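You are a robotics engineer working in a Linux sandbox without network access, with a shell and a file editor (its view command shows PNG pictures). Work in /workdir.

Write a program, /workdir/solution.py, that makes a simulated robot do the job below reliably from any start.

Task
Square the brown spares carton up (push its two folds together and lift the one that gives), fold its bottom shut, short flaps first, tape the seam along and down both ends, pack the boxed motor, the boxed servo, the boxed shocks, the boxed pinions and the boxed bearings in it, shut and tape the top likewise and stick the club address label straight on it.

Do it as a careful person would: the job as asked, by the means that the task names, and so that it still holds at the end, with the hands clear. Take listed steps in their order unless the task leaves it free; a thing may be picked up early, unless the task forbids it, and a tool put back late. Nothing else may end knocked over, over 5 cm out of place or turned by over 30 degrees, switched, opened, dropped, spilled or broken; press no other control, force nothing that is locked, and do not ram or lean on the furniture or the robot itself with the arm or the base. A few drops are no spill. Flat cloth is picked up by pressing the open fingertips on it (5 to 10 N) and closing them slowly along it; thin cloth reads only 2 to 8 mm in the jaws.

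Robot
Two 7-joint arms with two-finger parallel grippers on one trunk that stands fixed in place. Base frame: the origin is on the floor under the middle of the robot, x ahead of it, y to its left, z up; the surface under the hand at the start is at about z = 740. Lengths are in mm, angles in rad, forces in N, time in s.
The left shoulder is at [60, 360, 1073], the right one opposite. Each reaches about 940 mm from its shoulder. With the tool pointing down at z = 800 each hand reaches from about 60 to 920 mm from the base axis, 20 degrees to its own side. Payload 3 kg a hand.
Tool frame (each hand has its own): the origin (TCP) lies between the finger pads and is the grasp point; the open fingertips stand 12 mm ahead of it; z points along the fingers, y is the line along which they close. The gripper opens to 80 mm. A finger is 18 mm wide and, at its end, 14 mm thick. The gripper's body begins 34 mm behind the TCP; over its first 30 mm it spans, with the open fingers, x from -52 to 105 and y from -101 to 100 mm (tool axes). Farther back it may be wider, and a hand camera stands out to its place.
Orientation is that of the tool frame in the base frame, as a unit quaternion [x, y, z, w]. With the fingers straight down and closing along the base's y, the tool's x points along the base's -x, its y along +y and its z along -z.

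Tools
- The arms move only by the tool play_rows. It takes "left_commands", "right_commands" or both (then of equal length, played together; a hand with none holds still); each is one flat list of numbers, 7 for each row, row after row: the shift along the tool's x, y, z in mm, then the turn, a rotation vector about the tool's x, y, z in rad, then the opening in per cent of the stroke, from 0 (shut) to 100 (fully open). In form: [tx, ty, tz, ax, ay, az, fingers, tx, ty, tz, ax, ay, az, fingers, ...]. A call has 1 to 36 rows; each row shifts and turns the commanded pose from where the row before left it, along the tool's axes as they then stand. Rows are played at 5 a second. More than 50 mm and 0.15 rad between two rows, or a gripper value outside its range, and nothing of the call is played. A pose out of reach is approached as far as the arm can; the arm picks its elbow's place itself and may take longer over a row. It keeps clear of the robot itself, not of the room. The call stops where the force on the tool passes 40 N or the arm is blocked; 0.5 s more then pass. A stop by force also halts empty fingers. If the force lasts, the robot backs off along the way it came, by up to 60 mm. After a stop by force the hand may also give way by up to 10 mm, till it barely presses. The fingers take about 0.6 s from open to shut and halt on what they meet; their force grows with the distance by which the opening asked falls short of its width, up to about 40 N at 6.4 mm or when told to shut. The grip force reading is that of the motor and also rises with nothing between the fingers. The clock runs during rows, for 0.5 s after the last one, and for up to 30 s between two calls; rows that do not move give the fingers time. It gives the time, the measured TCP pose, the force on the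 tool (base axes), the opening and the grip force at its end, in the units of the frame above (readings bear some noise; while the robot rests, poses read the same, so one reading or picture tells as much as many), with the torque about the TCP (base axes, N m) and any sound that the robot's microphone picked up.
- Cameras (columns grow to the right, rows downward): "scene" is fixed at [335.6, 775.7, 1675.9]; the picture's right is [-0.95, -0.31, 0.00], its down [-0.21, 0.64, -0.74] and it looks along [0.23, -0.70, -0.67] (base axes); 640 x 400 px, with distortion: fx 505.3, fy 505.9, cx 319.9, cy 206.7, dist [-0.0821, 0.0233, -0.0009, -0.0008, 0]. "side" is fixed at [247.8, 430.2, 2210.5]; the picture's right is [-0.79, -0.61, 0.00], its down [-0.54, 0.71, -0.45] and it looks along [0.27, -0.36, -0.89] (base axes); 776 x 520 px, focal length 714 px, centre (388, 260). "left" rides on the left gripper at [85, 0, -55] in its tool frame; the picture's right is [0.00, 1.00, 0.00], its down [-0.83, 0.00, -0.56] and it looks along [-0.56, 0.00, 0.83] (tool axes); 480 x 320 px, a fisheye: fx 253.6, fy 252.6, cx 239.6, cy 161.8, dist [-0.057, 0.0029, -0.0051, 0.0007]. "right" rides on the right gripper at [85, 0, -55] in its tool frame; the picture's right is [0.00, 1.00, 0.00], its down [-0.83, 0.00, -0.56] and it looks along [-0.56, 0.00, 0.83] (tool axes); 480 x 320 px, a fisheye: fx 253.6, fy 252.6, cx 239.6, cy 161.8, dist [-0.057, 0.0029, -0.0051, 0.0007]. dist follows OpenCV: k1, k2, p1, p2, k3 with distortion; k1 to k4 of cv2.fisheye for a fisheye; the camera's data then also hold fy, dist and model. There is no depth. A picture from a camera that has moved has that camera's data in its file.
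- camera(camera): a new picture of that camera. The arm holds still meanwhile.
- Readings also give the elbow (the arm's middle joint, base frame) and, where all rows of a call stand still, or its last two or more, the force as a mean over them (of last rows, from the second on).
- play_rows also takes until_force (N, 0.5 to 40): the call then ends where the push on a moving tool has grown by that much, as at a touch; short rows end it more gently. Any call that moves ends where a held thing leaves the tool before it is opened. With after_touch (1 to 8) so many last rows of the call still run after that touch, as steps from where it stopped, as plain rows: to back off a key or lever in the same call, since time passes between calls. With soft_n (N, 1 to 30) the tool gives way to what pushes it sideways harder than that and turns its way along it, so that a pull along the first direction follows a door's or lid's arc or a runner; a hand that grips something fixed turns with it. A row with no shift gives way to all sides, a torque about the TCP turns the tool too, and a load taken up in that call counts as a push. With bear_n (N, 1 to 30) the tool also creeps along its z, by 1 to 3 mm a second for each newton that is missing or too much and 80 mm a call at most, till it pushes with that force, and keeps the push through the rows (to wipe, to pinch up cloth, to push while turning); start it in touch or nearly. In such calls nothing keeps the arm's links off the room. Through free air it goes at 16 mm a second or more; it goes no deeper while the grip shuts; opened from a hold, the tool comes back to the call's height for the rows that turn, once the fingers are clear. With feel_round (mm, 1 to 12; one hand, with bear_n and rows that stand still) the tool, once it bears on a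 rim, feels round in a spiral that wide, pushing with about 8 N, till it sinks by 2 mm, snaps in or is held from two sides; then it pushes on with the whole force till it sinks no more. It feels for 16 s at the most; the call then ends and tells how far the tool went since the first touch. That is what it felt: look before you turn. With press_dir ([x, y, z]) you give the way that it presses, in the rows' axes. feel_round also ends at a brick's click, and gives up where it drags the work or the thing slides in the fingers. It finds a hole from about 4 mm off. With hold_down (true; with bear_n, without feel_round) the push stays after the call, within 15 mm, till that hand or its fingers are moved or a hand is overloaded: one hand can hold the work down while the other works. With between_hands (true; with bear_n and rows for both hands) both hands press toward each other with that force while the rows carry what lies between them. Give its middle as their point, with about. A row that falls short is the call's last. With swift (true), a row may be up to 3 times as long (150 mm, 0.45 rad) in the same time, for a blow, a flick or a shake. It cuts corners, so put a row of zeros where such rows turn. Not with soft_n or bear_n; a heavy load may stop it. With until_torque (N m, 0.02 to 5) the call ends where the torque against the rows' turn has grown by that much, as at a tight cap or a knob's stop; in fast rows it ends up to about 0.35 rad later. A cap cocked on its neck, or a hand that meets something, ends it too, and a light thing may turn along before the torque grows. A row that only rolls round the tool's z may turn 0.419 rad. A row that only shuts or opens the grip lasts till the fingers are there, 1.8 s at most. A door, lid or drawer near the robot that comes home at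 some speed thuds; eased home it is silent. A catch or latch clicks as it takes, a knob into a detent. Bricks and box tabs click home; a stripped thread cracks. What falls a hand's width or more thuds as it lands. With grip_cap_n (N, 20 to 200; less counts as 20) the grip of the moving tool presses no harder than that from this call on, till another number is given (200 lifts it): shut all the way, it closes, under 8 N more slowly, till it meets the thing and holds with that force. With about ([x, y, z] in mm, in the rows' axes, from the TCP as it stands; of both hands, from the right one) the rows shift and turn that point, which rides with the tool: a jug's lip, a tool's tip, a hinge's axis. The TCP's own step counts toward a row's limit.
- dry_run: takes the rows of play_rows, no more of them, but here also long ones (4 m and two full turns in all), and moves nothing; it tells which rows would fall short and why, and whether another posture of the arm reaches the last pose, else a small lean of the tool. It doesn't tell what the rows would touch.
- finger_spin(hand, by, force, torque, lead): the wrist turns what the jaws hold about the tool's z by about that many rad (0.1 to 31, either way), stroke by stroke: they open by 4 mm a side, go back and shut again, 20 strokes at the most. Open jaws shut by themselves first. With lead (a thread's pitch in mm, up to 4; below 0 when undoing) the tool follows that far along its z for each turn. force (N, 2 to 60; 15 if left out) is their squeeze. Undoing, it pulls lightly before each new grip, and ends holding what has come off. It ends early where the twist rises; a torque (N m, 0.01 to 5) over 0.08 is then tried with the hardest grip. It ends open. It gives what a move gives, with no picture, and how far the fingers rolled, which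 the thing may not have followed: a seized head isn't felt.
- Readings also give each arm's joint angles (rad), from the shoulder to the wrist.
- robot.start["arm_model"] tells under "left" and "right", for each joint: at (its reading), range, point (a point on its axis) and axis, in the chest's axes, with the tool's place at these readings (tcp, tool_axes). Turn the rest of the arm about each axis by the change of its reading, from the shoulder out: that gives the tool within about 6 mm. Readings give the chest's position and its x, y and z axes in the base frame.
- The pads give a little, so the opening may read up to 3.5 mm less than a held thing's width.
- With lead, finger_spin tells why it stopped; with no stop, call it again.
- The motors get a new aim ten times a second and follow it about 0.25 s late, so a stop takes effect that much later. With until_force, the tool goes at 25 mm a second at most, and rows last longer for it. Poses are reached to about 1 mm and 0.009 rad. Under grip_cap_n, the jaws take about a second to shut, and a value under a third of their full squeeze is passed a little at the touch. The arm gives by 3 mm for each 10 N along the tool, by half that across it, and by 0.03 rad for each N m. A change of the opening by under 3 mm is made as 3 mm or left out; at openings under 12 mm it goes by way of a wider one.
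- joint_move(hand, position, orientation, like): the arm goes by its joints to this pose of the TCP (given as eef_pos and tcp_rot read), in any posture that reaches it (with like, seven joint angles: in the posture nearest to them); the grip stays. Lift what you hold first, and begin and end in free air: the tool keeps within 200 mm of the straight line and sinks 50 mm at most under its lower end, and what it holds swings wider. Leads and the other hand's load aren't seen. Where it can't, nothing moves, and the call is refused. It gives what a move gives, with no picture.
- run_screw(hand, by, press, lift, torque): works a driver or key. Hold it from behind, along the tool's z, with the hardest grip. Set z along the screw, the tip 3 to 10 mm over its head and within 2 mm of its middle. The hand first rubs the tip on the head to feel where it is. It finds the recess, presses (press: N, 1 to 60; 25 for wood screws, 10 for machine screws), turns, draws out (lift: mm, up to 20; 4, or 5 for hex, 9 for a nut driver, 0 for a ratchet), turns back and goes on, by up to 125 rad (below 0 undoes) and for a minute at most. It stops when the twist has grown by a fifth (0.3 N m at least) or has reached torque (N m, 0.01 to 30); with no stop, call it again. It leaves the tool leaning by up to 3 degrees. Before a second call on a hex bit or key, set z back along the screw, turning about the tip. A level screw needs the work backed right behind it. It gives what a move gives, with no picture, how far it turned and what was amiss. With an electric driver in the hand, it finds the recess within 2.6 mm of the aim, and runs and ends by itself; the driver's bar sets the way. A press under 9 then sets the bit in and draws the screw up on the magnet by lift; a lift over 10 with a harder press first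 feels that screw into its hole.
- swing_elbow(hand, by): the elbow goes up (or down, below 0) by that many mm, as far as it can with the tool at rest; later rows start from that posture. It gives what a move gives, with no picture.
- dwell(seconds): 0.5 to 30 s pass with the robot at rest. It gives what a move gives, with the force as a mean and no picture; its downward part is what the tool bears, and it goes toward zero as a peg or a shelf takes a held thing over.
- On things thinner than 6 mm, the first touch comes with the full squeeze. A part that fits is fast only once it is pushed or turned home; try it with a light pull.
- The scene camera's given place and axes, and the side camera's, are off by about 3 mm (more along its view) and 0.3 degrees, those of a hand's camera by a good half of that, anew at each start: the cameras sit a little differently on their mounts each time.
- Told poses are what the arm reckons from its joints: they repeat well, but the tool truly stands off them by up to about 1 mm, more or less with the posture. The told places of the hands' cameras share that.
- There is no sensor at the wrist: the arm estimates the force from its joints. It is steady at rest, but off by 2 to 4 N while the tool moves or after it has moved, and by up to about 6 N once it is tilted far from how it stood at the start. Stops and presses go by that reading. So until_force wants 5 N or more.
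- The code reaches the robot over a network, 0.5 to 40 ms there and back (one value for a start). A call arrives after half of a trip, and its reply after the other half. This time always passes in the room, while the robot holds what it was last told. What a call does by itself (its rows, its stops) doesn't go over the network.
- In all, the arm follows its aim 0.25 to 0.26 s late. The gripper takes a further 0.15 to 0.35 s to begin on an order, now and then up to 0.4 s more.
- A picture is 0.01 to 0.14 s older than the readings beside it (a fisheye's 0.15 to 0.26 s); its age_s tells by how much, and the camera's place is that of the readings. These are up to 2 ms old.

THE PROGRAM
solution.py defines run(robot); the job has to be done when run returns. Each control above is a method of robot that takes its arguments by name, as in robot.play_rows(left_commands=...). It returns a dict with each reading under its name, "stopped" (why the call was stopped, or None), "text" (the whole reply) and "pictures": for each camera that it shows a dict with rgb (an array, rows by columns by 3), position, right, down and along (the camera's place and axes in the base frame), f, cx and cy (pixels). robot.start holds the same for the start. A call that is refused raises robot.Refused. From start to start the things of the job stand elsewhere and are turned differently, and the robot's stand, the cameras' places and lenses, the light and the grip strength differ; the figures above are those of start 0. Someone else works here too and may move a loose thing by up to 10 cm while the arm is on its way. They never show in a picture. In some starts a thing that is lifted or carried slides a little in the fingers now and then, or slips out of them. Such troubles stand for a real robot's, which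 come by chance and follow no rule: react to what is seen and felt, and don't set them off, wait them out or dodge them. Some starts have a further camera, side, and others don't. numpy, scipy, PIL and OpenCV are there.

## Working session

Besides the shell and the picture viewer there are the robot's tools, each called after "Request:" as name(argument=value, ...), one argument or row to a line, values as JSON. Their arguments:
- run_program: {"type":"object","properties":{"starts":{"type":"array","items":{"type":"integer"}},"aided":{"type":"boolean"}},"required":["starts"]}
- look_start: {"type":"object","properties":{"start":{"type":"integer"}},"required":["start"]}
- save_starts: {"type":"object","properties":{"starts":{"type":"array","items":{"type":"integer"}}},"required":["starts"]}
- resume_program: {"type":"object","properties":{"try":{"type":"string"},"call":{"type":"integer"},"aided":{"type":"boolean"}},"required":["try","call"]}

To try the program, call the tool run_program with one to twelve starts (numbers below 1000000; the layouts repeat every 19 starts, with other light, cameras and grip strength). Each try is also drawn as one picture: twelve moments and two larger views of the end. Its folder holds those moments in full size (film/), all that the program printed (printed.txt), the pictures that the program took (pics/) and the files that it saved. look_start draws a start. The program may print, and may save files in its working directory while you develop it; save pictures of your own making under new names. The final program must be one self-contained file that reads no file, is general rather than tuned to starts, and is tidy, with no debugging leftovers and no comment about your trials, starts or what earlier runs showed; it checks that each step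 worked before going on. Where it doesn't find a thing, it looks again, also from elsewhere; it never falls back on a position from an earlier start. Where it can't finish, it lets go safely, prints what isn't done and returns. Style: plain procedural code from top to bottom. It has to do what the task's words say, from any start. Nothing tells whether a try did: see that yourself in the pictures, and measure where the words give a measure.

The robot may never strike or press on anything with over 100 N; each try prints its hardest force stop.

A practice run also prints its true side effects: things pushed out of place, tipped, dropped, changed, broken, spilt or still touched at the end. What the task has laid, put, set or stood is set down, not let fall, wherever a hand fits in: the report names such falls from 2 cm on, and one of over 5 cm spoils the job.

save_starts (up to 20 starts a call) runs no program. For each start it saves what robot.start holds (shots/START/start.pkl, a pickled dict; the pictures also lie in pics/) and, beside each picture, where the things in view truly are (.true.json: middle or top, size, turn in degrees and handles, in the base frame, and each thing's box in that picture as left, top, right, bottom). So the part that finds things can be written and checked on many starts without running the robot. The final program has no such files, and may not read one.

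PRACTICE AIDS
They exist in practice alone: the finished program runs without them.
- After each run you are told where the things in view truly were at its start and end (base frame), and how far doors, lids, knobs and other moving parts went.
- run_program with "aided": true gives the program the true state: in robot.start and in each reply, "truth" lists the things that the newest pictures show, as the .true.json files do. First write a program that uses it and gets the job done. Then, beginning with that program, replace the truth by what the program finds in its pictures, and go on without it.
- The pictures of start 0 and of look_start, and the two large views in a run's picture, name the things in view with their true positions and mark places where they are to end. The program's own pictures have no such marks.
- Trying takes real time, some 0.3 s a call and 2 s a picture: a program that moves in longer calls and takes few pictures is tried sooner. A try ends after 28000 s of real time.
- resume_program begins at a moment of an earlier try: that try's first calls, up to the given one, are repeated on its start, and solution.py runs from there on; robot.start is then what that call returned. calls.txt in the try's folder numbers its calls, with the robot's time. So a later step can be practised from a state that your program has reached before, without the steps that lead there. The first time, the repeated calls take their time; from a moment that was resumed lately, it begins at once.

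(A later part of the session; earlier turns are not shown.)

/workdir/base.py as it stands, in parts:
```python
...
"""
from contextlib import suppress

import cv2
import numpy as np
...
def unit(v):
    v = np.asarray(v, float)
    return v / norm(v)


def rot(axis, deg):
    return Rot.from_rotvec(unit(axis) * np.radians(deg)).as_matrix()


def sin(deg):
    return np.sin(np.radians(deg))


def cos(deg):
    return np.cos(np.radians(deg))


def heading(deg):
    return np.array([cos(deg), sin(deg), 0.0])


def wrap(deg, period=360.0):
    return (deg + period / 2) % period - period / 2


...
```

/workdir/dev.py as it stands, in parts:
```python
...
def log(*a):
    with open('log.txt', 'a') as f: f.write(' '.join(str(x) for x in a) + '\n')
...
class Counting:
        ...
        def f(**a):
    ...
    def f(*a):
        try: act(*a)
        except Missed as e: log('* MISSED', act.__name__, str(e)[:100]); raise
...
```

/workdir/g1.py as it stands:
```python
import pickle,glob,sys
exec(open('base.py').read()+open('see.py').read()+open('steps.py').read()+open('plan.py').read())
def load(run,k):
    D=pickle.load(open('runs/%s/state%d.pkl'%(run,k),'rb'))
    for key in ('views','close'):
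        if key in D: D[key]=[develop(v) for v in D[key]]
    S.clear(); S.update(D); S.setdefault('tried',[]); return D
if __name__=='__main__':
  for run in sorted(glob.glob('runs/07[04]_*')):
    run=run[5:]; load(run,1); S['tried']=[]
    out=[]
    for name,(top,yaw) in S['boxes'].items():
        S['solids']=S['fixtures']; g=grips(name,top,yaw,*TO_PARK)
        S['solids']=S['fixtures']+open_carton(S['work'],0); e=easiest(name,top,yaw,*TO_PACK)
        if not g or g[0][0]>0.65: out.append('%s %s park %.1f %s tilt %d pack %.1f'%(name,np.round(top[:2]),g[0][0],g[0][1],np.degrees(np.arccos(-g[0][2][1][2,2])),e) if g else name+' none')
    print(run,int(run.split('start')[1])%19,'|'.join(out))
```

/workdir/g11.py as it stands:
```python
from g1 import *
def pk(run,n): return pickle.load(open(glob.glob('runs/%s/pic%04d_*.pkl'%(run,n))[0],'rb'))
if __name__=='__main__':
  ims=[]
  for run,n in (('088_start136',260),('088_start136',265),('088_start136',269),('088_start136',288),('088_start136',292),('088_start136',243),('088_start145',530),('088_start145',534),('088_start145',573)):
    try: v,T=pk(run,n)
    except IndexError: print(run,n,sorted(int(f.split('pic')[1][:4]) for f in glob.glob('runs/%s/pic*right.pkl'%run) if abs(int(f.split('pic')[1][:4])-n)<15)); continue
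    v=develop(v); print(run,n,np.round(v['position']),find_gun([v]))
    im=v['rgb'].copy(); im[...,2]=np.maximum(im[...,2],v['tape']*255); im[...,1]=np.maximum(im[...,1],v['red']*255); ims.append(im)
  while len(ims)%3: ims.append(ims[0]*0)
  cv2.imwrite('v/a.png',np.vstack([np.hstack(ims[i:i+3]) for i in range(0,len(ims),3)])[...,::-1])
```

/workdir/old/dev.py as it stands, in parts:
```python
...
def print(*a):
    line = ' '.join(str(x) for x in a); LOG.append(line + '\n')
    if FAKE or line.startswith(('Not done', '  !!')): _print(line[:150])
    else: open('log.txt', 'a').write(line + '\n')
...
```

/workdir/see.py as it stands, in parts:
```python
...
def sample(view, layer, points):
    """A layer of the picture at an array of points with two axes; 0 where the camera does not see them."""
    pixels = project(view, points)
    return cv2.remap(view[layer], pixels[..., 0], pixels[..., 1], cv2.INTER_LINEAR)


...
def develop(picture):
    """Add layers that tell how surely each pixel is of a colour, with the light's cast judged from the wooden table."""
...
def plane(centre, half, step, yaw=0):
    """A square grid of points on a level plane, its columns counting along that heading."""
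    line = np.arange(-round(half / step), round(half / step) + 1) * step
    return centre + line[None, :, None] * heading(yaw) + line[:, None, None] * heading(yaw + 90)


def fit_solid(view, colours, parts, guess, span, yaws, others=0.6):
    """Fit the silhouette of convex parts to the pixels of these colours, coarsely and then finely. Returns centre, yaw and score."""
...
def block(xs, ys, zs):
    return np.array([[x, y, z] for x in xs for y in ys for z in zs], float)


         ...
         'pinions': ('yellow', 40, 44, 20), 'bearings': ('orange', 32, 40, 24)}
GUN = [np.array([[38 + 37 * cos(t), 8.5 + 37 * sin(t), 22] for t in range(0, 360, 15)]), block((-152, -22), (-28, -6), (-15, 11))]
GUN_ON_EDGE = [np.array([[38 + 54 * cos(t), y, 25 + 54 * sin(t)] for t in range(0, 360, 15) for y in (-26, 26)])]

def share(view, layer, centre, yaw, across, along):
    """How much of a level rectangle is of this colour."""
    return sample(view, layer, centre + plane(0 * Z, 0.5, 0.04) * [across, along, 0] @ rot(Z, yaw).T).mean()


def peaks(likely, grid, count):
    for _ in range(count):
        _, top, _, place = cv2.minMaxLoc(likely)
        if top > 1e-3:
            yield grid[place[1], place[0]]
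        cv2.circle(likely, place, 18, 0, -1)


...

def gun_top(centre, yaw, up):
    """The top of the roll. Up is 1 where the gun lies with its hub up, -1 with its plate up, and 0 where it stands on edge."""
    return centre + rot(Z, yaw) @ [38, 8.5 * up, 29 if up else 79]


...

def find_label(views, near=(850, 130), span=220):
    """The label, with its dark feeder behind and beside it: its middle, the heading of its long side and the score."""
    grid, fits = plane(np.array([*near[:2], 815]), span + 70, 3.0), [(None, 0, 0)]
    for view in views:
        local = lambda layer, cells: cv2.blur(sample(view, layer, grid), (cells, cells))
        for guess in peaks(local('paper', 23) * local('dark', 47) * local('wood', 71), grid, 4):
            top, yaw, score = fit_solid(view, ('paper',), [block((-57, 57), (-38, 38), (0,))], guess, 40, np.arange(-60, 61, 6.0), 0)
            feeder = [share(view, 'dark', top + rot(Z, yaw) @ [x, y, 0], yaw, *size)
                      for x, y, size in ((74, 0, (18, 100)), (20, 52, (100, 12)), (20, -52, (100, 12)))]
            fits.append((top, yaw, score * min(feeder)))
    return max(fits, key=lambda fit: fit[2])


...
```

View /workdir/v/a.png

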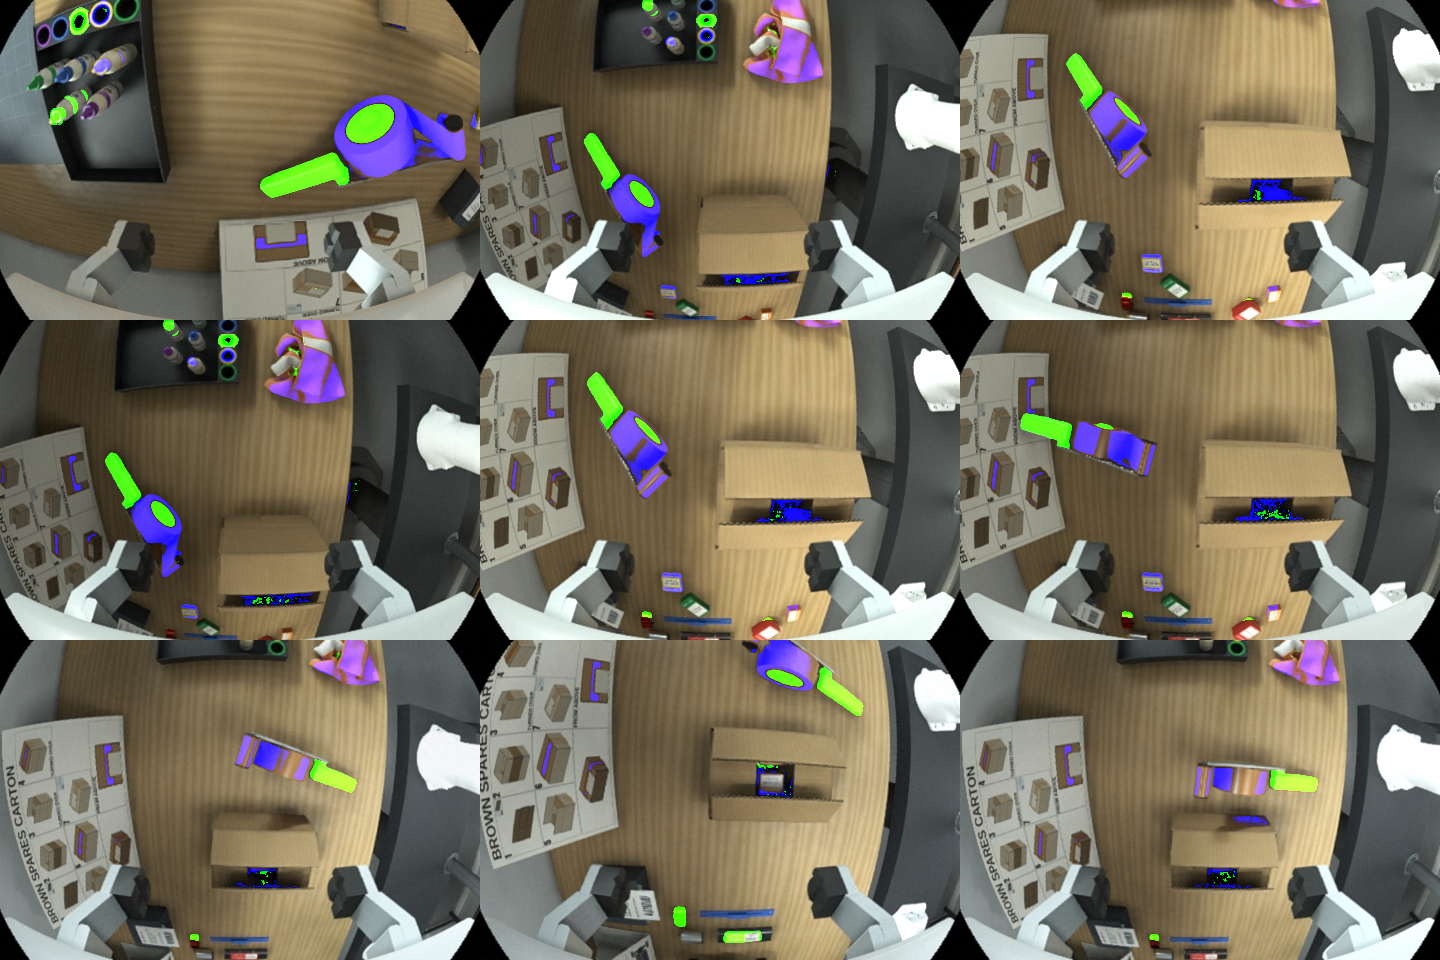

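```bash
cd /workdir; mkdir -p old/v088; cp base.py see.py steps.py plan.py dev.py old/v088/; cat > gset.py <<'E'
# collect gun-finding cases: (run, [pic numbers], truth)
import pickle,glob,os,re,numpy as np
cases=[]
for run in sorted(glob.glob('runs/07[4-9]_*')+glob.glob('runs/08*')+glob.glob('runs/09*')):
    if not os.path.exists(run+'/log.txt'): continue
    ns=sorted(int(f.split('pic')[1][:4]) for f in glob.glob(run+'/pic*.pkl'))
    L=open(run+'/log.txt').read().split('\n'); last=0; prev=None
    for l in L:
        m=re.match(r' (\d+) ',l)
        if m: last=int(m.group(1))
        if l.startswith('* red tape gun'):
            k=max([i for i,n in enumerate(ns) if n<=last+2],default=None)
            if k is None: continue
            four=k>=3 and ns[k]-ns[k-1]==1
            pics=ns[k-3:k+1] if four else ns[k:k+1]
            T=pickle.load(open(glob.glob(run+'/pic%04d_*'%ns[k])[0],'rb'))[1].get('red tape gun')
            if four and last>12 and k>=4 and ns[k-3]-ns[k-4]<6 and ns[k-4]-ns[k-5]>1: pics=pics+[ns[k-4]]
            if pics!=prev: cases.append((run[5:],pics,T))
            prev=pics
pickle.dump(cases,open('gcases.pkl','wb'))
print(len(cases))
for r,p,T in cases:
    if T is None or T['tilt']>10 or r[:3] in('082','083','084','085'): print(r,p,T and (T['centre'],T['yaw'],T['tilt']))
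E
python3 gset.py
```

```text
352
074_start57 [4, 5, 8, 9] None
074_start59 [4, 5, 8, 9] None
074_start61 [4, 5, 8, 9] None
074_start63 [4, 5, 8, 9] None
074_start64 [4, 5, 8, 9] None
074_start68 [4, 5, 8, 9] None
074_start69 [4, 5, 8, 9] None
074_start70 [223] ([685.0, -242.0, 1040.0], -106.0, 89)
074_start70 [226] ([685.0, -242.0, 1040.0], -106.0, 89)
074_start71 [4, 5, 8, 9] None
076_start77 [4, 5, 8, 9] None
076_start79 [4, 5, 8, 9] None
076_start83 [4, 5, 8, 9] None
076_start90 [4, 5, 8, 9] None
076_start93 [4, 5, 8, 9] None
080_start70 [249] ([774.0, -225.0, 767.0], 107.0, 176)
080_start70 [253, 254, 257, 258, 249] ([774.0, -225.0, 767.0], 107.0, 176)
080_start70 [275] ([731.0, -273.0, 767.0], 108.0, 176)
080_start70 [279, 280, 283, 284, 275] ([731.0, -273.0, 767.0], 108.0, 176)
082_start84 [187] ([674.0, -398.0, 769.0], 10.0, 0)
082_start84 [207] ([674.0, -398.0, 769.0], 10.0, 0)
082_start84 [211, 212, 215, 216, 207] ([674.0, -398.0, 769.0], 10.0, 0)
082_start84 [233] ([674.0, -398.0, 769.0], 10.0, 0)
082_start84 [237, 238, 241, 242, 233] ([674.0, -398.0, 769.0], 10.0, 0)
082_start84 [259] ([674.0, -398.0, 769.0], 10.0, 0)
082_start84 [263, 264, 267, 268, 259] ([674.0, -398.0, 769.0], 10.0, 0)
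082_start84 [290] ([674.0, -398.0, 769.0], 10.0, 0)
082_start84 [317] ([674.0, -398.0, 769.0], 10.0, 0)
082_start84 [321, 322, 325, 326, 317] ([674.0, -398.0, 769.0], 10.0, 0)
082_start84 [339] ([674.0, -398.0, 769.0], 10.0, 0)
082_start84 [343, 344, 347, 348, 339] ([674.0, -398.0, 769.0], 10.0, 0)
082_start84 [366] ([674.0, -398.0, 769.0], 10.0, 0)
082_start84 [370, 371, 374, 375, 366] ([674.0, -398.0, 769.0], 10.0, 0)
082_start84 [392] ([674.0, -398.0, 769.0], 10.0, 0)
082_start84 [396, 397, 400, 401, 392] ([674.0, -398.0, 769.0], 10.0, 0)
082_start84 [414] ([674.0, -398.0, 769.0], 10.0, 0)
082_start84 [418, 419, 422, 423, 414] ([674.0, -398.0, 769.0], 10.0, 0)
082_start84 [436] ([674.0, -398.0, 769.0], 10.0, 0)
082_start84 [440, 441, 444, 445, 436] ([674.0, -398.0, 769.0], 10.0, 0)
082_start84 [458] ([674.0, -398.0, 769.0], 10.0, 0)
082_start84 [462, 463, 466, 467, 458] ([674.0, -398.0, 769.0], 10.0, 0)
082_start84 [480] ([674.0, -398.0, 769.0], 10.0, 0)
082_start84 [484, 485, 488, 489, 480] ([674.0, -398.0, 769.0], 10.0, 0)
082_start84 [506] ([674.0, -398.0, 769.0], 10.0, 0)
082_start84 [510, 511, 514, 515, 506] ([674.0, -398.0, 769.0], 10.0, 0)
083_start84 [187] ([674.0, -398.0, 769.0], 10.0, 0)
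083_start84 [214] ([674.0, -398.0, 769.0], 10.0, 0)
083_start84 [218, 219, 222, 223, 214] ([674.0, -398.0, 769.0], 10.0, 0)
083_start84 [226, 227, 230, 231] ([674.0, -398.0, 769.0], 10.0, 0)
083_start84 [234, 235, 238, 239] ([674.0, -398.0, 769.0], 10.0, 0)
084_start84 [214] ([674.0, -398.0, 769.0], 10.0, 0)
084_start84 [218, 219, 222, 223] ([674.0, -398.0, 769.0], 10.0, 0)
084_start84 [240] ([674.0, -398.0, 769.0], 10.0, 0)
084_start84 [244, 245, 248, 249, 240] ([674.0, -398.0, 769.0], 10.0, 0)
084_start84 [266] ([674.0, -398.0, 769.0], 10.0, 0)
084_start84 [270, 271, 274, 275, 266] ([674.0, -398.0, 769.0], 10.0, 0)
084_start84 [297] ([674.0, -398.0, 769.0], 10.0, 0)
084_start84 [324] ([674.0, -398.0, 769.0], 10.0, 0)
084_start84 [328, 329, 332, 333, 324] ([674.0, -398.0, 769.0], 10.0, 0)
084_start84 [354] ([674.0, -398.0, 769.0], 10.0, 0)
084_start84 [358, 359, 362, 363, 354] ([674.0, -398.0, 769.0], 10.0, 0)
084_start84 [380] ([674.0, -398.0, 769.0], 10.0, 0)
084_start84 [384, 385, 388, 389, 380] ([674.0, -398.0, 769.0], 10.0, 0)
084_start84 [407] ([674.0, -398.0, 769.0], 10.0, 0)
084_start84 [411, 412, 415, 416, 407] ([674.0, -398.0, 769.0], 10.0, 0)
084_start84 [434] ([674.0, -398.0, 769.0], 10.0, 0)
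084_start84 [438, 439, 442, 443, 434] ([674.0, -398.0, 769.0], 10.0, 0)
085_start84 [187] ([674.0, -398.0, 769.0], 10.0, 0)
085_start84 [214] ([674.0, -398.0, 769.0], 10.0, 0)
085_start84 [218, 219, 222, 223, 214] ([674.0, -398.0, 769.0], 10.0, 0)
085_start84 [240] ([674.0, -398.0, 769.0], 10.0, 0)
085_start84 [244, 245, 248, 249, 240] ([674.0, -398.0, 769.0], 10.0, 0)
085_start84 [271] ([674.0, -398.0, 769.0], 10.0, 0)
085_start84 [299] ([674.0, -398.0, 769.0], 10.0, 0)
085_start84 [303, 304, 307, 308, 299] ([674.0, -398.0, 769.0], 10.0, 0)
085_start84 [325] ([674.0, -398.0, 769.0], 10.0, 0)
085_start84 [329, 330, 333, 334, 325] ([674.0, -398.0, 769.0], 10.0, 0)
085_start84 [351] ([674.0, -398.0, 769.0], 10.0, 0)
085_start84 [355, 356, 359, 360, 351] ([674.0, -398.0, 769.0], 10.0, 0)
085_start84 [377] ([674.0, -398.0, 769.0], 10.0, 0)
085_start84 [381, 382, 385, 386, 377] ([674.0, -398.0, 769.0], 10.0, 0)
085_start84 [403] ([674.0, -398.0, 769.0], 10.0, 0)
085_start84 [407, 408, 411, 412, 403] ([674.0, -398.0, 769.0], 10.0, 0)
085_start84 [429] ([674.0, -398.0, 769.0], 10.0, 0)
085_start84 [433, 434, 437, 438, 429] ([674.0, -398.0, 769.0], 10.0, 0)
085_start84 [455] ([674.0, -398.0, 769.0], 10.0, 0)
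085_start84 [459, 460, 463, 464, 455] ([674.0, -398.0, 769.0], 10.0, 0)
085_start84 [481] ([674.0, -398.0, 769.0], 10.0, 0)
085_start84 [485, 486, 489, 490, 481] ([674.0, -398.0, 769.0], 10.0, 0)
085_start84 [507] ([674.0, -398.0, 769.0], 10.0, 0)
085_start84 [511, 512, 515, 516, 507] ([674.0, -398.0, 769.0], 10.0, 0)
085_start84 [533] ([674.0, -398.0, 769.0], 10.0, 0)
085_start84 [537, 538, 541, 542, 533] ([674.0, -398.0, 769.0], 10.0, 0)
086_start114 [4, 5, 8, 9] None
086_start116 [4, 5, 8, 9] None
086_start123 [4, 5, 8, 9] None
086_start125 [4, 5, 8, 9] None
086_start126 [4, 5, 8, 9] None
086_start128 [4, 5, 8, 9] None
087_start114 [4, 5, 8, 9] None
087_start116 [4, 5, 8, 9] None
087_start123 [4, 5, 8, 9] None
087_start125 [4, 5, 8, 9] None
087_start126 [4, 5, 8, 9] None
088_start123 [4, 5, 8, 9] None
088_start133 [4, 5, 8, 9] None
088_start134 [4, 5, 8, 9] None
088_start136 [234] ([856.0, -168.0, 801.0], 163.0, 90)
088_start136 [238, 239, 242, 243, 234] ([856.0, -168.0, 801.0], 163.0, 90)
088_start136 [260] ([810.0, -184.0, 789.0], 131.0, 90)
088_start136 [264, 265, 268, 269, 260] ([810.0, -184.0, 789.0], 131.0, 90)
088_start136 [283] ([810.0, -184.0, 789.0], 131.0, 90)
088_start136 [287, 288, 291, 292, 283] ([810.0, -184.0, 789.0], 131.0, 90)
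088_start136 [295, 296, 299, 300] ([810.0, -184.0, 789.0], 131.0, 90)
088_start136 [303, 304, 307, 308] ([810.0, -184.0, 789.0], 131.0, 90)
088_start144 [4, 5, 8, 9] None
088_start145 [525] ([479.0, -317.0, 789.0], -18.0, 90)
088_start145 [529, 530, 533, 534, 525] ([479.0, -317.0, 789.0], -18.0, 90)
088_start145 [537, 538, 541, 542] ([479.0, -317.0, 789.0], -18.0, 90)
088_start145 [545, 546, 549, 550] ([479.0, -317.0, 789.0], -18.0, 90)
088_start145 [568] ([480.0, -293.0, 789.0], -7.0, 90)
088_start145 [572, 573, 576, 577, 568] ([480.0, -293.0, 789.0], -7.0, 90)
088_start150 [4, 5, 8, 9] None
088_start151 [4, 5, 8, 9] None
```

```bash
cd /workdir; cat > gnew.py <<'E'
def disc(radius, heights):
    return np.array([[38 + radius * cos(t), 8.5 + radius * sin(t), z] for t in range(0, 360, 15) for z in heights])

HANDLE, ROLL, HUB = block((-152, -22), (-28, -6), (-15, 11)), disc(54, (-26, 22)), disc(37, (22,))
LIES = {1: np.eye(3), -1: rot(X, 180), 0: rot(Y, -21) @ rot(X, -90)}

def find_gun2(views, verbose=False):
    grid, fits = plane(np.array([600, -280, 780]), 360, 3.0), [(None, 0, 0, 1)]
    for view in views:
        local = lambda layer, cells: cv2.blur(sample(view, layer, grid), (cells, cells))
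        for guess in peaks(local('red', 7) * local('wood', 21), grid, 5):
            handle, along, score = fit_solid(view, ('red',), [block((-65, 65), (-11, 11), (0, -26))], guess, 70, np.arange(0, 180, 7.5), 0)
            for yaw in (along, along - 180) * (score > 0.3):
                for up, face in ((1, 'red'), (-1, 'white')):
                    centre = handle + rot(Z, yaw) @ [84, 18 * up, -11]
                    roll = lambda layer, size: share(view, layer, gun_top(centre, yaw, up), yaw, size, size)
                    sure = score * roll(face, 24) * min(1, roll('tape', 100) / 0.1)
                    if up > 0 and sure > 0.25:
                        centre = fit_solid(view, ('red',), [HUB, HANDLE], centre, 12, yaw + np.array([0, 1]))[0]
                    fits.append((centre, wrap(yaw), sure, up))
                centre, turn, sure = fit_solid(view, ('red', 'tape'), [HANDLE @ LIES[0].T, ROLL @ LIES[0].T], handle + 88 * heading(yaw) + 9 * Z, 40, yaw + np.arange(-24, 25, 6.0))
                fits.append((centre, wrap(turn), sure, 0))
    return fits

RIM = [([38 + 54 * cos(t), 8.5 + 54 * sin(t), z], heading(t), 'tape', 2) for t in range(0, 360, 20) for z in (-14, 10)]
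def likeness(view, centre, yaw, up):
    R = rot(Z, yaw) @ LIES[up]
    on = lambda layer, points: sample(view, layer, (centre + points @ R.T)[None])[0]
    sight = unit((view['position'] - centre) @ R)
    handle = on('red', block(range(-140, -40, 10), (-17,), (-2,))).mean()
    facing = np.maximum(0, (disc(1, (0,)) - disc(0, (0,))) @ sight) * 54 * 48 * np.pi / 12
    parts = [(facing.sum(), facing @ on('tape', disc(54, (0,))) / facing.sum())]
    if sight[2] > 0:
        parts += [(4300 * sight[2], on('red', disc(22, (22,))).mean()), (4860 * sight[2], on('tape', disc(46, (22,))).mean())]
    else:
        parts += [(-9160 * sight[2], on('white', disc(12, (-29,))).mean())]
    return handle * np.average([p[1] for p in parts], weights=[p[0] for p in parts])
E
cat > g12.py <<'E'
from g11 import *
exec(open('gnew.py').read())
import sys,time
from multiprocessing import Pool
cases=pickle.load(open('gcases.pkl','rb'))
def one(c):
    run,ns,T=c; views=[develop(pk(run,n)[0]) for n in ns]
    fits=[f for f in find_gun2(views)[1:] if f[2]>0.1]
    return run,ns,T,[(f,[float(likeness(v,f[0],f[1],f[3])) for v in views]) for f in fits]
cv2.setNumThreads(1)
sel=[c for c in cases if c[0][:3] in('078','080','081','082','083','084','085','086','088')]
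t=time.time()
with Pool(2) as P: R=P.map(one,sel,4)
pickle.dump(R,open('gres.pkl','wb')); print(len(R),time.time()-t)
E
timeout 570 python3 g12.py
```

```text
(no output)
```

```bash
cd /workdir; pkill -f g12.py; cat > g12.py <<'E'
from g11 import *
exec(open('gnew.py').read())
import sys,time
cases=pickle.load(open('gcases.pkl','rb'))
def one(c):
    run,ns,T=c; views=[develop(pk(run,n)[0]) for n in ns]
    fits=[f for f in find_gun2(views)[1:] if f[2]>0.1]
    return run,ns,T,[(f,[float(likeness(v,f[0],f[1],f[3])) for v in views]) for f in fits]
cv2.setNumThreads(1)
sel=[c for c in cases if c[0][:3] in('078','080','081','082','083','084','085','086','088')]
print(len(sel),flush=True)
t=time.time(); R=[]
k=int(sys.argv[1])
for c in sel[::-1][k::2]:
    R.append(one(c)); pickle.dump(R,open('gres%d.pkl'%k,'wb'))
    if time.time()-t>float(sys.argv[2]): break
print(len(R),time.time()-t)
E
export OMP_NUM_THREADS=1 OPENBLAS_NUM_THREADS=1; (python3 g12.py 0 400 & python3 g12.py 1 400; wait)
```

```text
247
247
108 401.6373224258423
81 403.4367697238922
```

```bash
cd /workdir; cat > g13.py <<'E'
import pickle,numpy as np
from numpy.linalg import norm
R=pickle.load(open('gres0.pkl','rb'))+pickle.load(open('gres1.pkl','rb'))
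R.sort(key=lambda r:(r[0],r[1][0]))
wrap=lambda d:(d+180)%360-180
def sc(f,L):
    L=sorted(L)[::-1][:2]
    return np.mean(L)
for run,ns,T,F in R:
    if not F: print(run,ns[0],len(ns),'none'); continue
    F=sorted(F,key=lambda x:-sc(*x)*x[0][2]**.5); b=F[0][0]
    o=[x for x in F if x[0][3]!=b[3] or norm(x[0][0]-b[0])>40 or abs(wrap(x[0][1]-b[1]))>20]
    d=lambda x:'%s y%d up%d s%.2f L%.2f'%(np.round(x[0][0][:2]).astype(int),x[0][1],x[0][3],x[0][2],sc(*x))
    ok=T and norm(b[0]-T['centre'])<8 and abs(wrap(b[1]-T['yaw']))<4 and b[3]==1
    if not ok and (run[:3] not in('082','085') or b[3]!=1) or o and sc(*o[0])>0.8*sc(*F[0]):
        print(run[:3]+run[9:],ns[0],len(ns),d(F[0]),'|',o and d(o[0]),'|',T and (T['centre'][:2],T['yaw'],T['tilt']) if run[:3] not in('082','083','084','085') else '')
E
python3 g13.py
```

```text
08284 366 1 [ 749 -325] y130 up-1 s0.78 L0.86 | [ 733 -337] y129 up0 s0.60 L0.06 | 
08284 392 1 [ 774 -373] y130 up-1 s0.74 L0.84 | [ 755 -377] y128 up0 s0.60 L0.06 | 
08284 414 1 [ 769 -370] y131 up-1 s0.75 L0.80 | [ 753 -376] y129 up0 s0.60 L0.05 | 
08284 436 1 [ 770 -369] y130 up-1 s0.74 L0.77 | [ 756 -378] y128 up0 s0.59 L0.06 | 
08284 458 1 [ 773 -372] y130 up-1 s0.74 L0.80 | [ 755 -377] y128 up0 s0.59 L0.06 | 
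08284 480 1 [ 773 -373] y130 up-1 s0.74 L0.81 | [ 755 -377] y129 up0 s0.60 L0.05 | 
08284 506 1 [ 749 -336] y130 up-1 s0.77 L0.90 | [ 732 -344] y129 up0 s0.60 L0.06 | 
08384 218 5 [ 735 -179] y-175 up0 s0.73 L0.90 | [ 897 -195] y-9 up-1 s0.14 L0.71 | 
08384 234 4 [ 745 -175] y-173 up0 s0.65 L0.74 | [ 915 -204] y-14 up-1 s0.13 L0.55 | 
08484 218 4 [ 731 -179] y-177 up0 s0.70 L0.91 | [ 906 -199] y-10 up-1 s0.16 L0.73 | 
08484 244 5 [ 740 -329] y-145 up-1 s0.78 L0.91 | [ 761 -338] y-147 up0 s0.51 L0.54 | 
08484 270 5 [ 637 -327] y-140 up-1 s0.79 L0.88 | [ 655 -347] y-142 up0 s0.43 L0.39 | 
08484 324 1 [841  45] y-151 up0 s0.64 L0.52 | [927  44] y21 up0 s0.48 L0.00 | 
08484 354 1 [771 -40] y-141 up0 s0.72 L0.47 | [794  17] y-159 up1 s0.12 L0.63 | 
08484 380 1 [769 -40] y-140 up0 s0.71 L0.45 | [898  41] y5 up0 s0.44 L0.53 | 
08484 407 1 [679 -73] y-143 up0 s0.75 L0.46 | [703 -41] y-151 up1 s0.43 L0.58 | 
08484 434 1 [637 -38] y-129 up0 s0.41 L0.34 | [796  77] y11 up0 s0.44 L0.00 | 
08584 299 1 [859 -68] y-150 up0 s0.67 L0.39 | [ 777 -127] y-158 up0 s0.61 L0.29 | 
08584 325 1 [862 -65] y-150 up0 s0.67 L0.44 | [ 775 -126] y-158 up0 s0.61 L0.32 | 
08584 351 1 [859 -66] y-150 up0 s0.67 L0.47 | [ 779 -123] y-153 up0 s0.63 L0.38 | 
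08584 377 1 [861 -65] y-150 up0 s0.67 L0.43 | [ 791 -115] y-151 up0 s0.69 L0.17 | 
08584 403 1 [859 -66] y-150 up0 s0.67 L0.41 | [ 779 -126] y-159 up0 s0.62 L0.24 | 
08584 429 1 [860 -66] y-150 up0 s0.67 L0.42 | [ 777 -127] y-159 up0 s0.61 L0.28 | 
08584 455 1 [861 -64] y-150 up0 s0.66 L0.42 | [ 778 -125] y-153 up0 s0.62 L0.42 | 
08584 459 5 [ 824 -114] y-178 up0 s0.61 L0.37 | [ 778 -125] y-153 up0 s0.62 L0.22 | 
08584 481 1 [863 -64] y-150 up0 s0.67 L0.41 | [ 792 -110] y-150 up0 s0.70 L0.01 | 
08584 485 5 [ 824 -115] y-178 up0 s0.61 L0.35 | [863 -64] y-150 up0 s0.67 L0.21 | 
08584 507 1 [855 -68] y-151 up0 s0.67 L0.51 | [ 792 -117] y-155 up0 s0.68 L0.17 | 
08584 511 5 [855 -68] y-151 up0 s0.67 L0.25 | [ 898 -104] y-172 up0 s0.63 L0.19 | 
08584 533 1 [855 -68] y-151 up0 s0.66 L0.48 | [ 777 -121] y-153 up0 s0.62 L0.36 | 
08584 537 5 [ 823 -114] y-179 up0 s0.61 L0.37 | [855 -68] y-151 up0 s0.66 L0.24 | 
086114 4 4 [ 726 -402] y10 up1 s0.88 L0.67 | [ 726 -410] y15 up0 s0.72 L0.26 | None
086116 4 4 [ 725 -403] y10 up1 s0.89 L0.67 | [ 725 -409] y15 up0 s0.72 L0.23 | None
086123 4 4 [ 649 -510] y1 up1 s0.89 L0.49 | [ 650 -510] y9 up0 s0.75 L0.24 | None
086123 268 1 [ 595 -440] y-9 up0 s0.45 L0.07 | [ 549 -444] y-148 up0 s0.30 L0.02 | ([573.0, -410.0], -4.0, 0)
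086123 516 1 [ 598 -456] y-9 up0 s0.43 L0.11 | [ 655 -460] y-48 up0 s0.28 L0.09 | ([574.0, -426.0], -3.0, 0)
086123 588 1 [ 591 -457] y-16 up0 s0.53 L0.17 | [ 540 -449] y-160 up0 s0.27 L0.00 | ([582.0, -433.0], -16.0, 0)
086125 4 4 [ 672 -547] y9 up1 s0.74 L0.49 | [ 674 -542] y20 up0 s0.72 L0.26 | None
086126 4 4 [ 621 -448] y7 up1 s0.90 L0.67 | [ 626 -454] y13 up0 s0.71 L0.26 | None
086128 4 4 [ 623 -519] y0 up1 s0.87 L0.49 | [ 624 -521] y7 up0 s0.74 L0.25 | None
088123 4 4 [ 649 -509] y1 up1 s0.90 L0.49 | [ 652 -509] y10 up0 s0.75 L0.24 | None
088133 4 4 [ 727 -403] y10 up1 s0.82 L0.66 | [ 728 -411] y14 up0 s0.70 L0.23 | None
088134 4 4 [ 676 -448] y10 up1 s0.90 L0.68 | [ 675 -453] y16 up0 s0.72 L0.25 | None
088136 234 1 [ 826 -158] y178 up0 s0.67 L0.38 | [ 961 -219] y-57 up0 s0.42 L0.31 | ([856.0, -168.0], 163.0, 90)
088136 238 5 [ 853 -171] y175 up0 s0.74 L0.86 | [1084 -254] y-41 up0 s0.47 L0.37 | ([856.0, -168.0], 163.0, 90)
088136 260 1 [ 805 -192] y131 up0 s0.86 L0.99 | [ 792 -151] y130 up0 s0.64 L0.45 | ([810.0, -184.0], 131.0, 90)
088136 264 5 [ 805 -190] y130 up0 s0.86 L0.99 | [ 792 -151] y130 up0 s0.64 L0.42 | ([810.0, -184.0], 131.0, 90)
088136 283 1 [ 806 -191] y131 up0 s0.85 L0.97 | [ 791 -150] y130 up0 s0.64 L0.44 | ([810.0, -184.0], 131.0, 90)
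088136 287 5 [ 806 -191] y131 up0 s0.85 L0.98 | [ 791 -150] y130 up0 s0.64 L0.41 | ([810.0, -184.0], 131.0, 90)
088136 295 4 [ 808 -191] y131 up0 s0.85 L0.95 | [ 893 -267] y-41 up0 s0.35 L0.01 | ([810.0, -184.0], 131.0, 90)
088136 303 4 [ 808 -188] y131 up0 s0.84 L0.96 | [ 785 -191] y157 up0 s0.60 L0.34 | ([810.0, -184.0], 131.0, 90)
088144 4 4 [ 678 -542] y20 up0 s0.69 L0.26 | [ 682 -553] y0 up1 s0.62 L0.27 | None
088144 497 1 [ 635 -542] y9 up0 s0.50 L0.11 | [ 698 -653] y-81 up0 s0.37 L0.10 | ([612.0, -531.0], 7.0, 0)
088144 523 1 [ 622 -446] y3 up0 s0.51 L0.11 | [ 582 -459] y-130 up0 s0.33 L0.08 | ([593.0, -424.0], 8.0, 0)
088_start145 525 1 none
088145 529 5 [ 481 -317] y-18 up0 s0.80 L0.84 | [ 509 -370] y-29 up0 s0.56 L0.20 | ([479.0, -317.0], -18.0, 90)
088145 537 4 [ 481 -314] y-17 up0 s0.68 L0.82 | [ 480 -314] y-25 up1 s0.19 L0.37 | ([479.0, -317.0], -18.0, 90)
088145 545 4 [ 480 -316] y-18 up0 s0.62 L0.50 | [ 492 -328] y-34 up1 s0.43 L0.31 | ([479.0, -317.0], -18.0, 90)
088145 568 1 [ 582 -651] y149 up0 s0.45 L0.04 | [ 650 -735] y-87 up0 s0.42 L0.00 | ([480.0, -293.0], -7.0, 90)
088145 572 5 [ 479 -293] y-6 up0 s0.78 L0.71 | [ 500 -268] y22 up0 s0.52 L0.24 | ([480.0, -293.0], -7.0, 90)
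088145 594 1 [ 495 -379] y-34 up0 s0.41 L0.00 | [ 446 -375] y-167 up0 s0.12 L0.00 | ([468.0, -372.0], -26.0, 0)
088150 4 4 [ 674 -436] y9 up1 s0.90 L0.68 | [ 674 -442] y14 up0 s0.72 L0.26 | None
088151 4 4 [ 713 -352] y4 up1 s0.91 L0.94 | [ 713 -365] y5 up0 s0.69 L0.45 | None
```

```bash
cd /workdir; python3 - <<'E'
s=open('see.py').read()
old=s[s.index("GUN = [np.array"):s.index("def share(")]
new='''HANDLE = block((-152, -22), (-28, -6), (-15, 11))
HUB_UP, PLATE_UP, ON_EDGE = np.eye(3), rot(X, 180), rot(Y, -21) @ rot(X, -90)


'''
s=s.replace(old,new)
old=s[s.index("def gun_top("):s.index("def find_label(")]
new='''def disc(radius, *heights):
    """Points round the axis of the gun's roll."""
    return np.array([[38 + radius * cos(t), 8.5 + radius * sin(t), z] for t in range(0, 360, 15) for z in heights])


def gun_likeness(view, centre, R):
    """How much of the gun's handle and roll shows in the right colours."""
    sight = unit((view['position'] - centre) @ R)
    on = lambda layer, points: sample(view, layer, (centre + points @ R.T)[None])[0]
    face = [on('red', disc(22, 22)), on('tape', disc(46, 22))] if sight[2] > 0 else on('white', disc(12, -29))
    areas = [*np.maximum(0, (disc(1, 0) - disc(0, 0)) @ sight), 13.5 * abs(sight[2])]
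    roll = np.average([*on('tape', disc(54, 0)), np.mean(face)], weights=areas)
    return roll * on('red', block(range(-140, -40, 10), (-17,), (-2,))).mean()


def find_gun(views):
    """The tape gun by its red handle and the roll beyond: its middle, its heading, the score and how it lies."""
    grid, fits = plane(np.array([600, -280, 780]), 360, 3.0), [(None, 0, 0, HUB_UP)]
    for view in views:
        local = lambda layer, cells: cv2.blur(sample(view, layer, grid), (cells, cells))
        for guess in peaks(local('red', 7) * local('wood', 21), grid, 5):
            handle, along, score = fit_solid(view, ('red',), [block((-65, 65), (-11, 11), (0, -26))], guess, 70, np.arange(0, 180, 7.5), 0)
            for yaw, lie in product((along, along - 180) if score > 0.3 else (), (HUB_UP, PLATE_UP, ON_EDGE)):
                centre = handle + rot(Z, yaw) @ [84, 18 * lie[2, 2], -11]
                sure = score * min(1, share(view, 'tape', centre + 38 * heading(yaw) + 25 * Z, yaw, 100, 100) / 0.1)
                if lie is ON_EDGE:
                    parts = [HANDLE @ lie.T, disc(54, -26, 22) @ lie.T]
                    centre, yaw, sure = fit_solid(view, ('red', 'tape'), parts, centre + 20 * Z, 40, yaw + np.arange(-24, 25, 6.0))
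                elif lie is HUB_UP and sure > 0.25:
                    centre = fit_solid(view, ('red',), [HANDLE, disc(37, 22)], centre, 12, yaw + np.array([0, 1]))[0]
                fits.append((centre, wrap(yaw), sure * gun_likeness(view, centre, rot(Z, yaw) @ lie), lie))
    return max(fits, key=lambda fit: fit[2])


'''
s=s.replace(old,new)
open('see.py','w').write(s)
b=open('base.py').read().replace("from contextlib import suppress\n","from contextlib import suppress\nfrom itertools import product\n")
open('base.py','w').write(b)
E
cat > g12.py <<'E'
from g11 import *
import sys,time,g1
cases=pickle.load(open('gcases.pkl','rb'))
exec(open('see.py').read().replace("(rot(Z, yaw) @ lie), lie))\n    return max(fits, key=lambda fit: fit[2])","X").replace("@ lie), lie))\n    return max(fits, key=lambda fit: fit[2])","@ lie), round(lie[2,2])))\n    return fits[1:]"))
def one(c):
    run,ns,T=c; views=[develop(pk(run,n)[0]) for n in ns]
    return run,ns,T,find_gun(views)
cv2.setNumThreads(1)
sel=[c for c in cases if c[0][:3] in('074','076','078','080','081','082','083','084','086','088') and (c[0][:3]!='082' or c[1][0]<380)]
t=time.time(); R=[]
k=int(sys.argv[1])
for c in sel[::-1][k::2]:
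    R.append(one(c)); pickle.dump(R,open('gres%d.pkl'%k,'wb'))
    if time.time()-t>float(sys.argv[2]): break
print(len(sel),len(R),time.time()-t)
E
cat > g13.py <<'E'
import pickle,numpy as np
from numpy.linalg import norm
R=pickle.load(open('gres0.pkl','rb'))+pickle.load(open('gres1.pkl','rb'))
R.sort(key=lambda r:(r[0],r[1][0]))
wrap=lambda d:(d+180)%360-180
good=[]
for run,ns,T,F in R:
    if not F: continue
    F=sorted(F,key=lambda x:-x[2]); b=F[0]
    o=[x for x in F if x[3]!=b[3] or norm(x[0]-b[0])>40 or abs(wrap(x[1]-b[1]))>20]
    d=lambda x:'%s y%d up%d s%.2f'%(np.round(x[0][:2]).astype(int),x[1],x[3],x[2])
    ok=(T is None or run[:3] in('082','083','084') or norm(b[0]-T['centre'])<10 and abs(wrap(b[1]-T['yaw']))<4) and b[3]==1 and b[2]>0.6
    if ok: good.append((b[2],o[0][2] if o else 0))
    if b[2]>0.2 and (not ok or o and o[0][2]>0.6*b[2]):
        print(run[:3]+run[9:],ns[0],len(ns),d(F[0]),'|',o and d(o[0]),'|',T and (T['centre'][:2],T['yaw'],T['tilt']) if run[:3] not in('082','083','084','085') else '')
print(len(good),np.percentile(good,[0,10,50,90,100],axis=0).round(2).T)
E
export OMP_NUM_THREADS=1 OPENBLAS_NUM_THREADS=1; (python3 g12.py 0 540 & python3 g12.py 1 540; wait); python3 g13.py
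```

```text
274 115 540.0131394863129
274 96 549.7515025138855
07692 254 1 [ 546 -239] y-161 up1 s0.42 | [ 555 -252] y-144 up0 s0.10 | ([542.0, -237.0], -161.0, 0)
07892 329 1 [ 642 -326] y-7 up1 s0.44 | [ 646 -345] y-8 up0 s0.24 | ([641.0, -324.0], -7.0, 0)
08070 227 4 [ 836 -121] y105 up-1 s0.65 | [ 928 -303] y-43 up0 s0.10 | ([726.0, -307.0], 7.0, 0)
08070 253 5 [ 772 -228] y105 up-1 s0.75 | [ 783 -425] y-88 up0 s0.19 | ([774.0, -225.0], 107.0, 176)
08070 279 5 [ 729 -275] y106 up-1 s0.68 | [ 737 -273] y92 up0 s0.10 | ([731.0, -273.0], 108.0, 176)
08284 317 1 [ 785 -353] y130 up-1 s0.66 | [ 763 -359] y130 up0 s0.03 | 
08284 321 5 [ 785 -353] y130 up-1 s0.66 | [ 784 -378] y132 up0 s0.15 | 
08284 339 1 [ 782 -353] y131 up-1 s0.69 | [ 763 -359] y130 up0 s0.02 | 
08284 343 5 [ 782 -353] y131 up-1 s0.69 | [ 784 -377] y132 up0 s0.14 | 
08284 366 1 [ 749 -325] y130 up-1 s0.68 | [ 733 -337] y129 up0 s0.04 | 
08284 370 5 [ 749 -325] y130 up-1 s0.68 | [ 753 -326] y120 up0 s0.08 | 
08384 214 1 [ 718 -189] y-163 up0 s0.38 | [ 752 -127] y141 up1 s0.14 | 
08384 218 5 [ 730 -178] y-177 up0 s0.66 | [ 735 -183] y177 up1 s0.26 | 
08384 226 4 [ 735 -180] y-174 up0 s0.62 | [ 744 -179] y169 up1 s0.21 | 
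08384 234 4 [ 730 -179] y-175 up0 s0.52 | [ 758 -175] y165 up1 s0.13 | 
08484 214 1 [ 717 -188] y-164 up0 s0.37 | [ 751 -129] y142 up1 s0.14 | 
08484 218 4 [ 730 -178] y-177 up0 s0.69 | [ 741 -180] y172 up1 s0.25 | 
08484 240 1 [ 742 -328] y-145 up-1 s0.53 | [ 720 -330] y-163 up0 s0.17 | 
08484 244 5 [ 740 -329] y-145 up-1 s0.74 | [ 739 -331] y-153 up0 s0.37 | 
08484 266 1 [ 634 -332] y-140 up-1 s0.57 | [ 631 -326] y-156 up0 s0.12 | 
08484 270 5 [ 637 -327] y-140 up-1 s0.70 | [ 655 -345] y-142 up0 s0.17 | 
08484 324 1 [854  49] y-150 up0 s0.29 | [823  63] y178 up1 s0.23 | 
08484 354 1 [783   8] y-159 up1 s0.54 | [773 -38] y-141 up0 s0.33 | 
08484 380 1 [782   8] y-159 up1 s0.52 | [771 -38] y-141 up0 s0.32 | 
08484 407 1 [703 -41] y-151 up1 s0.43 | [668 -64] y-141 up0 s0.39 | 
086123 565 1 [ 631 -446] y-10 up1 s0.51 | [ 631 -464] y-10 up0 s0.16 | ([634.0, -445.0], -9.0, 0)
088136 234 1 [ 831 -158] y178 up0 s0.34 | [ 944 -221] y-75 up-1 s0.16 | ([856.0, -168.0], 163.0, 90)
088136 238 5 [ 854 -172] y173 up0 s0.67 | [ 881 -174] y161 up1 s0.25 | ([856.0, -168.0], 163.0, 90)
088136 260 1 [ 806 -191] y131 up0 s0.85 | [ 818 -179] y111 up1 s0.55 | ([810.0, -184.0], 131.0, 90)
088136 264 5 [ 806 -191] y131 up0 s0.85 | [ 818 -179] y111 up1 s0.55 | ([810.0, -184.0], 131.0, 90)
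088136 283 1 [ 806 -191] y131 up0 s0.83 | [ 817 -178] y111 up1 s0.55 | ([810.0, -184.0], 131.0, 90)
088136 287 5 [ 806 -191] y131 up0 s0.83 | [ 817 -178] y111 up1 s0.55 | ([810.0, -184.0], 131.0, 90)
088136 295 4 [ 807 -191] y132 up0 s0.84 | [ 816 -178] y114 up1 s0.53 | ([810.0, -184.0], 131.0, 90)
088136 303 4 [ 806 -191] y132 up0 s0.84 | [ 826 -171] y107 up1 s0.33 | ([810.0, -184.0], 131.0, 90)
088144 4 4 [ 678 -543] y19 up0 s0.37 | [ 682 -553] y0 up1 s0.34 | None
088145 501 1 [ 603 -432] y11 up1 s0.60 | [ 607 -441] y16 up0 s0.33 | ([606.0, -433.0], 12.0, 0)
088145 529 5 [ 482 -317] y-18 up0 s0.74 | [ 473 -315] y-30 up1 s0.27 | ([479.0, -317.0], -18.0, 90)
088145 537 4 [ 482 -313] y-15 up0 s0.56 | [ 480 -315] y-25 up1 s0.26 | ([479.0, -317.0], -18.0, 90)
088145 545 4 [ 480 -315] y-18 up0 s0.35 | [ 492 -328] y-34 up1 s0.27 | ([479.0, -317.0], -18.0, 90)
088145 572 5 [ 479 -293] y-6 up0 s0.70 | [ 473 -317] y-33 up1 s0.38 | ([480.0, -293.0], -7.0, 90)
088145 620 1 [ 570 -408] y-27 up1 s0.28 | [ 564 -425] y-25 up0 s0.16 | ([571.0, -409.0], -26.0, 0)
088145 695 1 [ 569 -409] y-27 up1 s0.30 | [ 578 -435] y-27 up0 s0.21 | ([570.0, -411.0], -27.0, 0)
088150 639 1 [ 583 -324] y-52 up1 s0.55 | [ 591 -361] y-52 up0 s0.15 | ([578.0, -322.0], -50.0, 0)
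088150 667 1 [ 585 -324] y-52 up1 s0.56 | [ 590 -359] y-52 up0 s0.18 | ([581.0, -323.0], -50.0, 0)
158 [[0.6  0.71 0.85 0.88 0.92]
 [0.18 0.27 0.34 0.4  0.44]]
```

```bash
cd /workdir; cat > t.py <<'E'
from g11 import *
ims=[]
for run,n in (('088_start144',5),('086_start125',5),('088_start144',9),('088_start145',620),('088_start145',501),('088_start150',639)):
    v,T=pk(run,n); v=develop(v); print(run,n,np.round(v['position']),find_gun([v])[:3])
    im=v['rgb'].copy(); im[...,2]=np.maximum(im[...,2],v['tape']*255); im[...,1]=np.maximum(im[...,1],v['red']*255); ims.append(im)
cv2.imwrite('v/a.png',np.vstack([np.hstack(ims[i:i+3]) for i in range(0,len(ims),3)])[...,::-1])
E
python3 t.py
```

```text
088_start144 5 [ 600. -380. 1279.] (array([ 678.44235153, -542.63236695,  789.        ]), np.float64(19.5), np.float64(0.3683306658466634))
086_start125 5 [ 598. -381. 1280.] (array([ 672.32032056, -547.276987  ,  769.        ]), np.float64(9.166666666666657), np.float64(0.7265167509563077))
088_start144 9 [ 640. -169. 1229.] (array([704.14175386,  -9.12198637, 789.        ]), np.float64(-107.16666666666667), np.float64(4.9954587472365876e-05))
088_start145 620 [ 496. -451. 1052.] (array([ 569.59990722, -408.3401255 ,  769.        ]), np.float64(-27.5), np.float64(0.2816895131815618))
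088_start145 501 [ 494. -451. 1053.] (array([ 603.40388619, -432.41290496,  769.        ]), np.float64(11.666666666666657), np.float64(0.5950289163131509))
088_start150 639 [ 547. -437. 1053.] (array([ 583.28928382, -323.8574574 ,  769.        ]), np.float64(-52.5), np.float64(0.5464267348104844))
```

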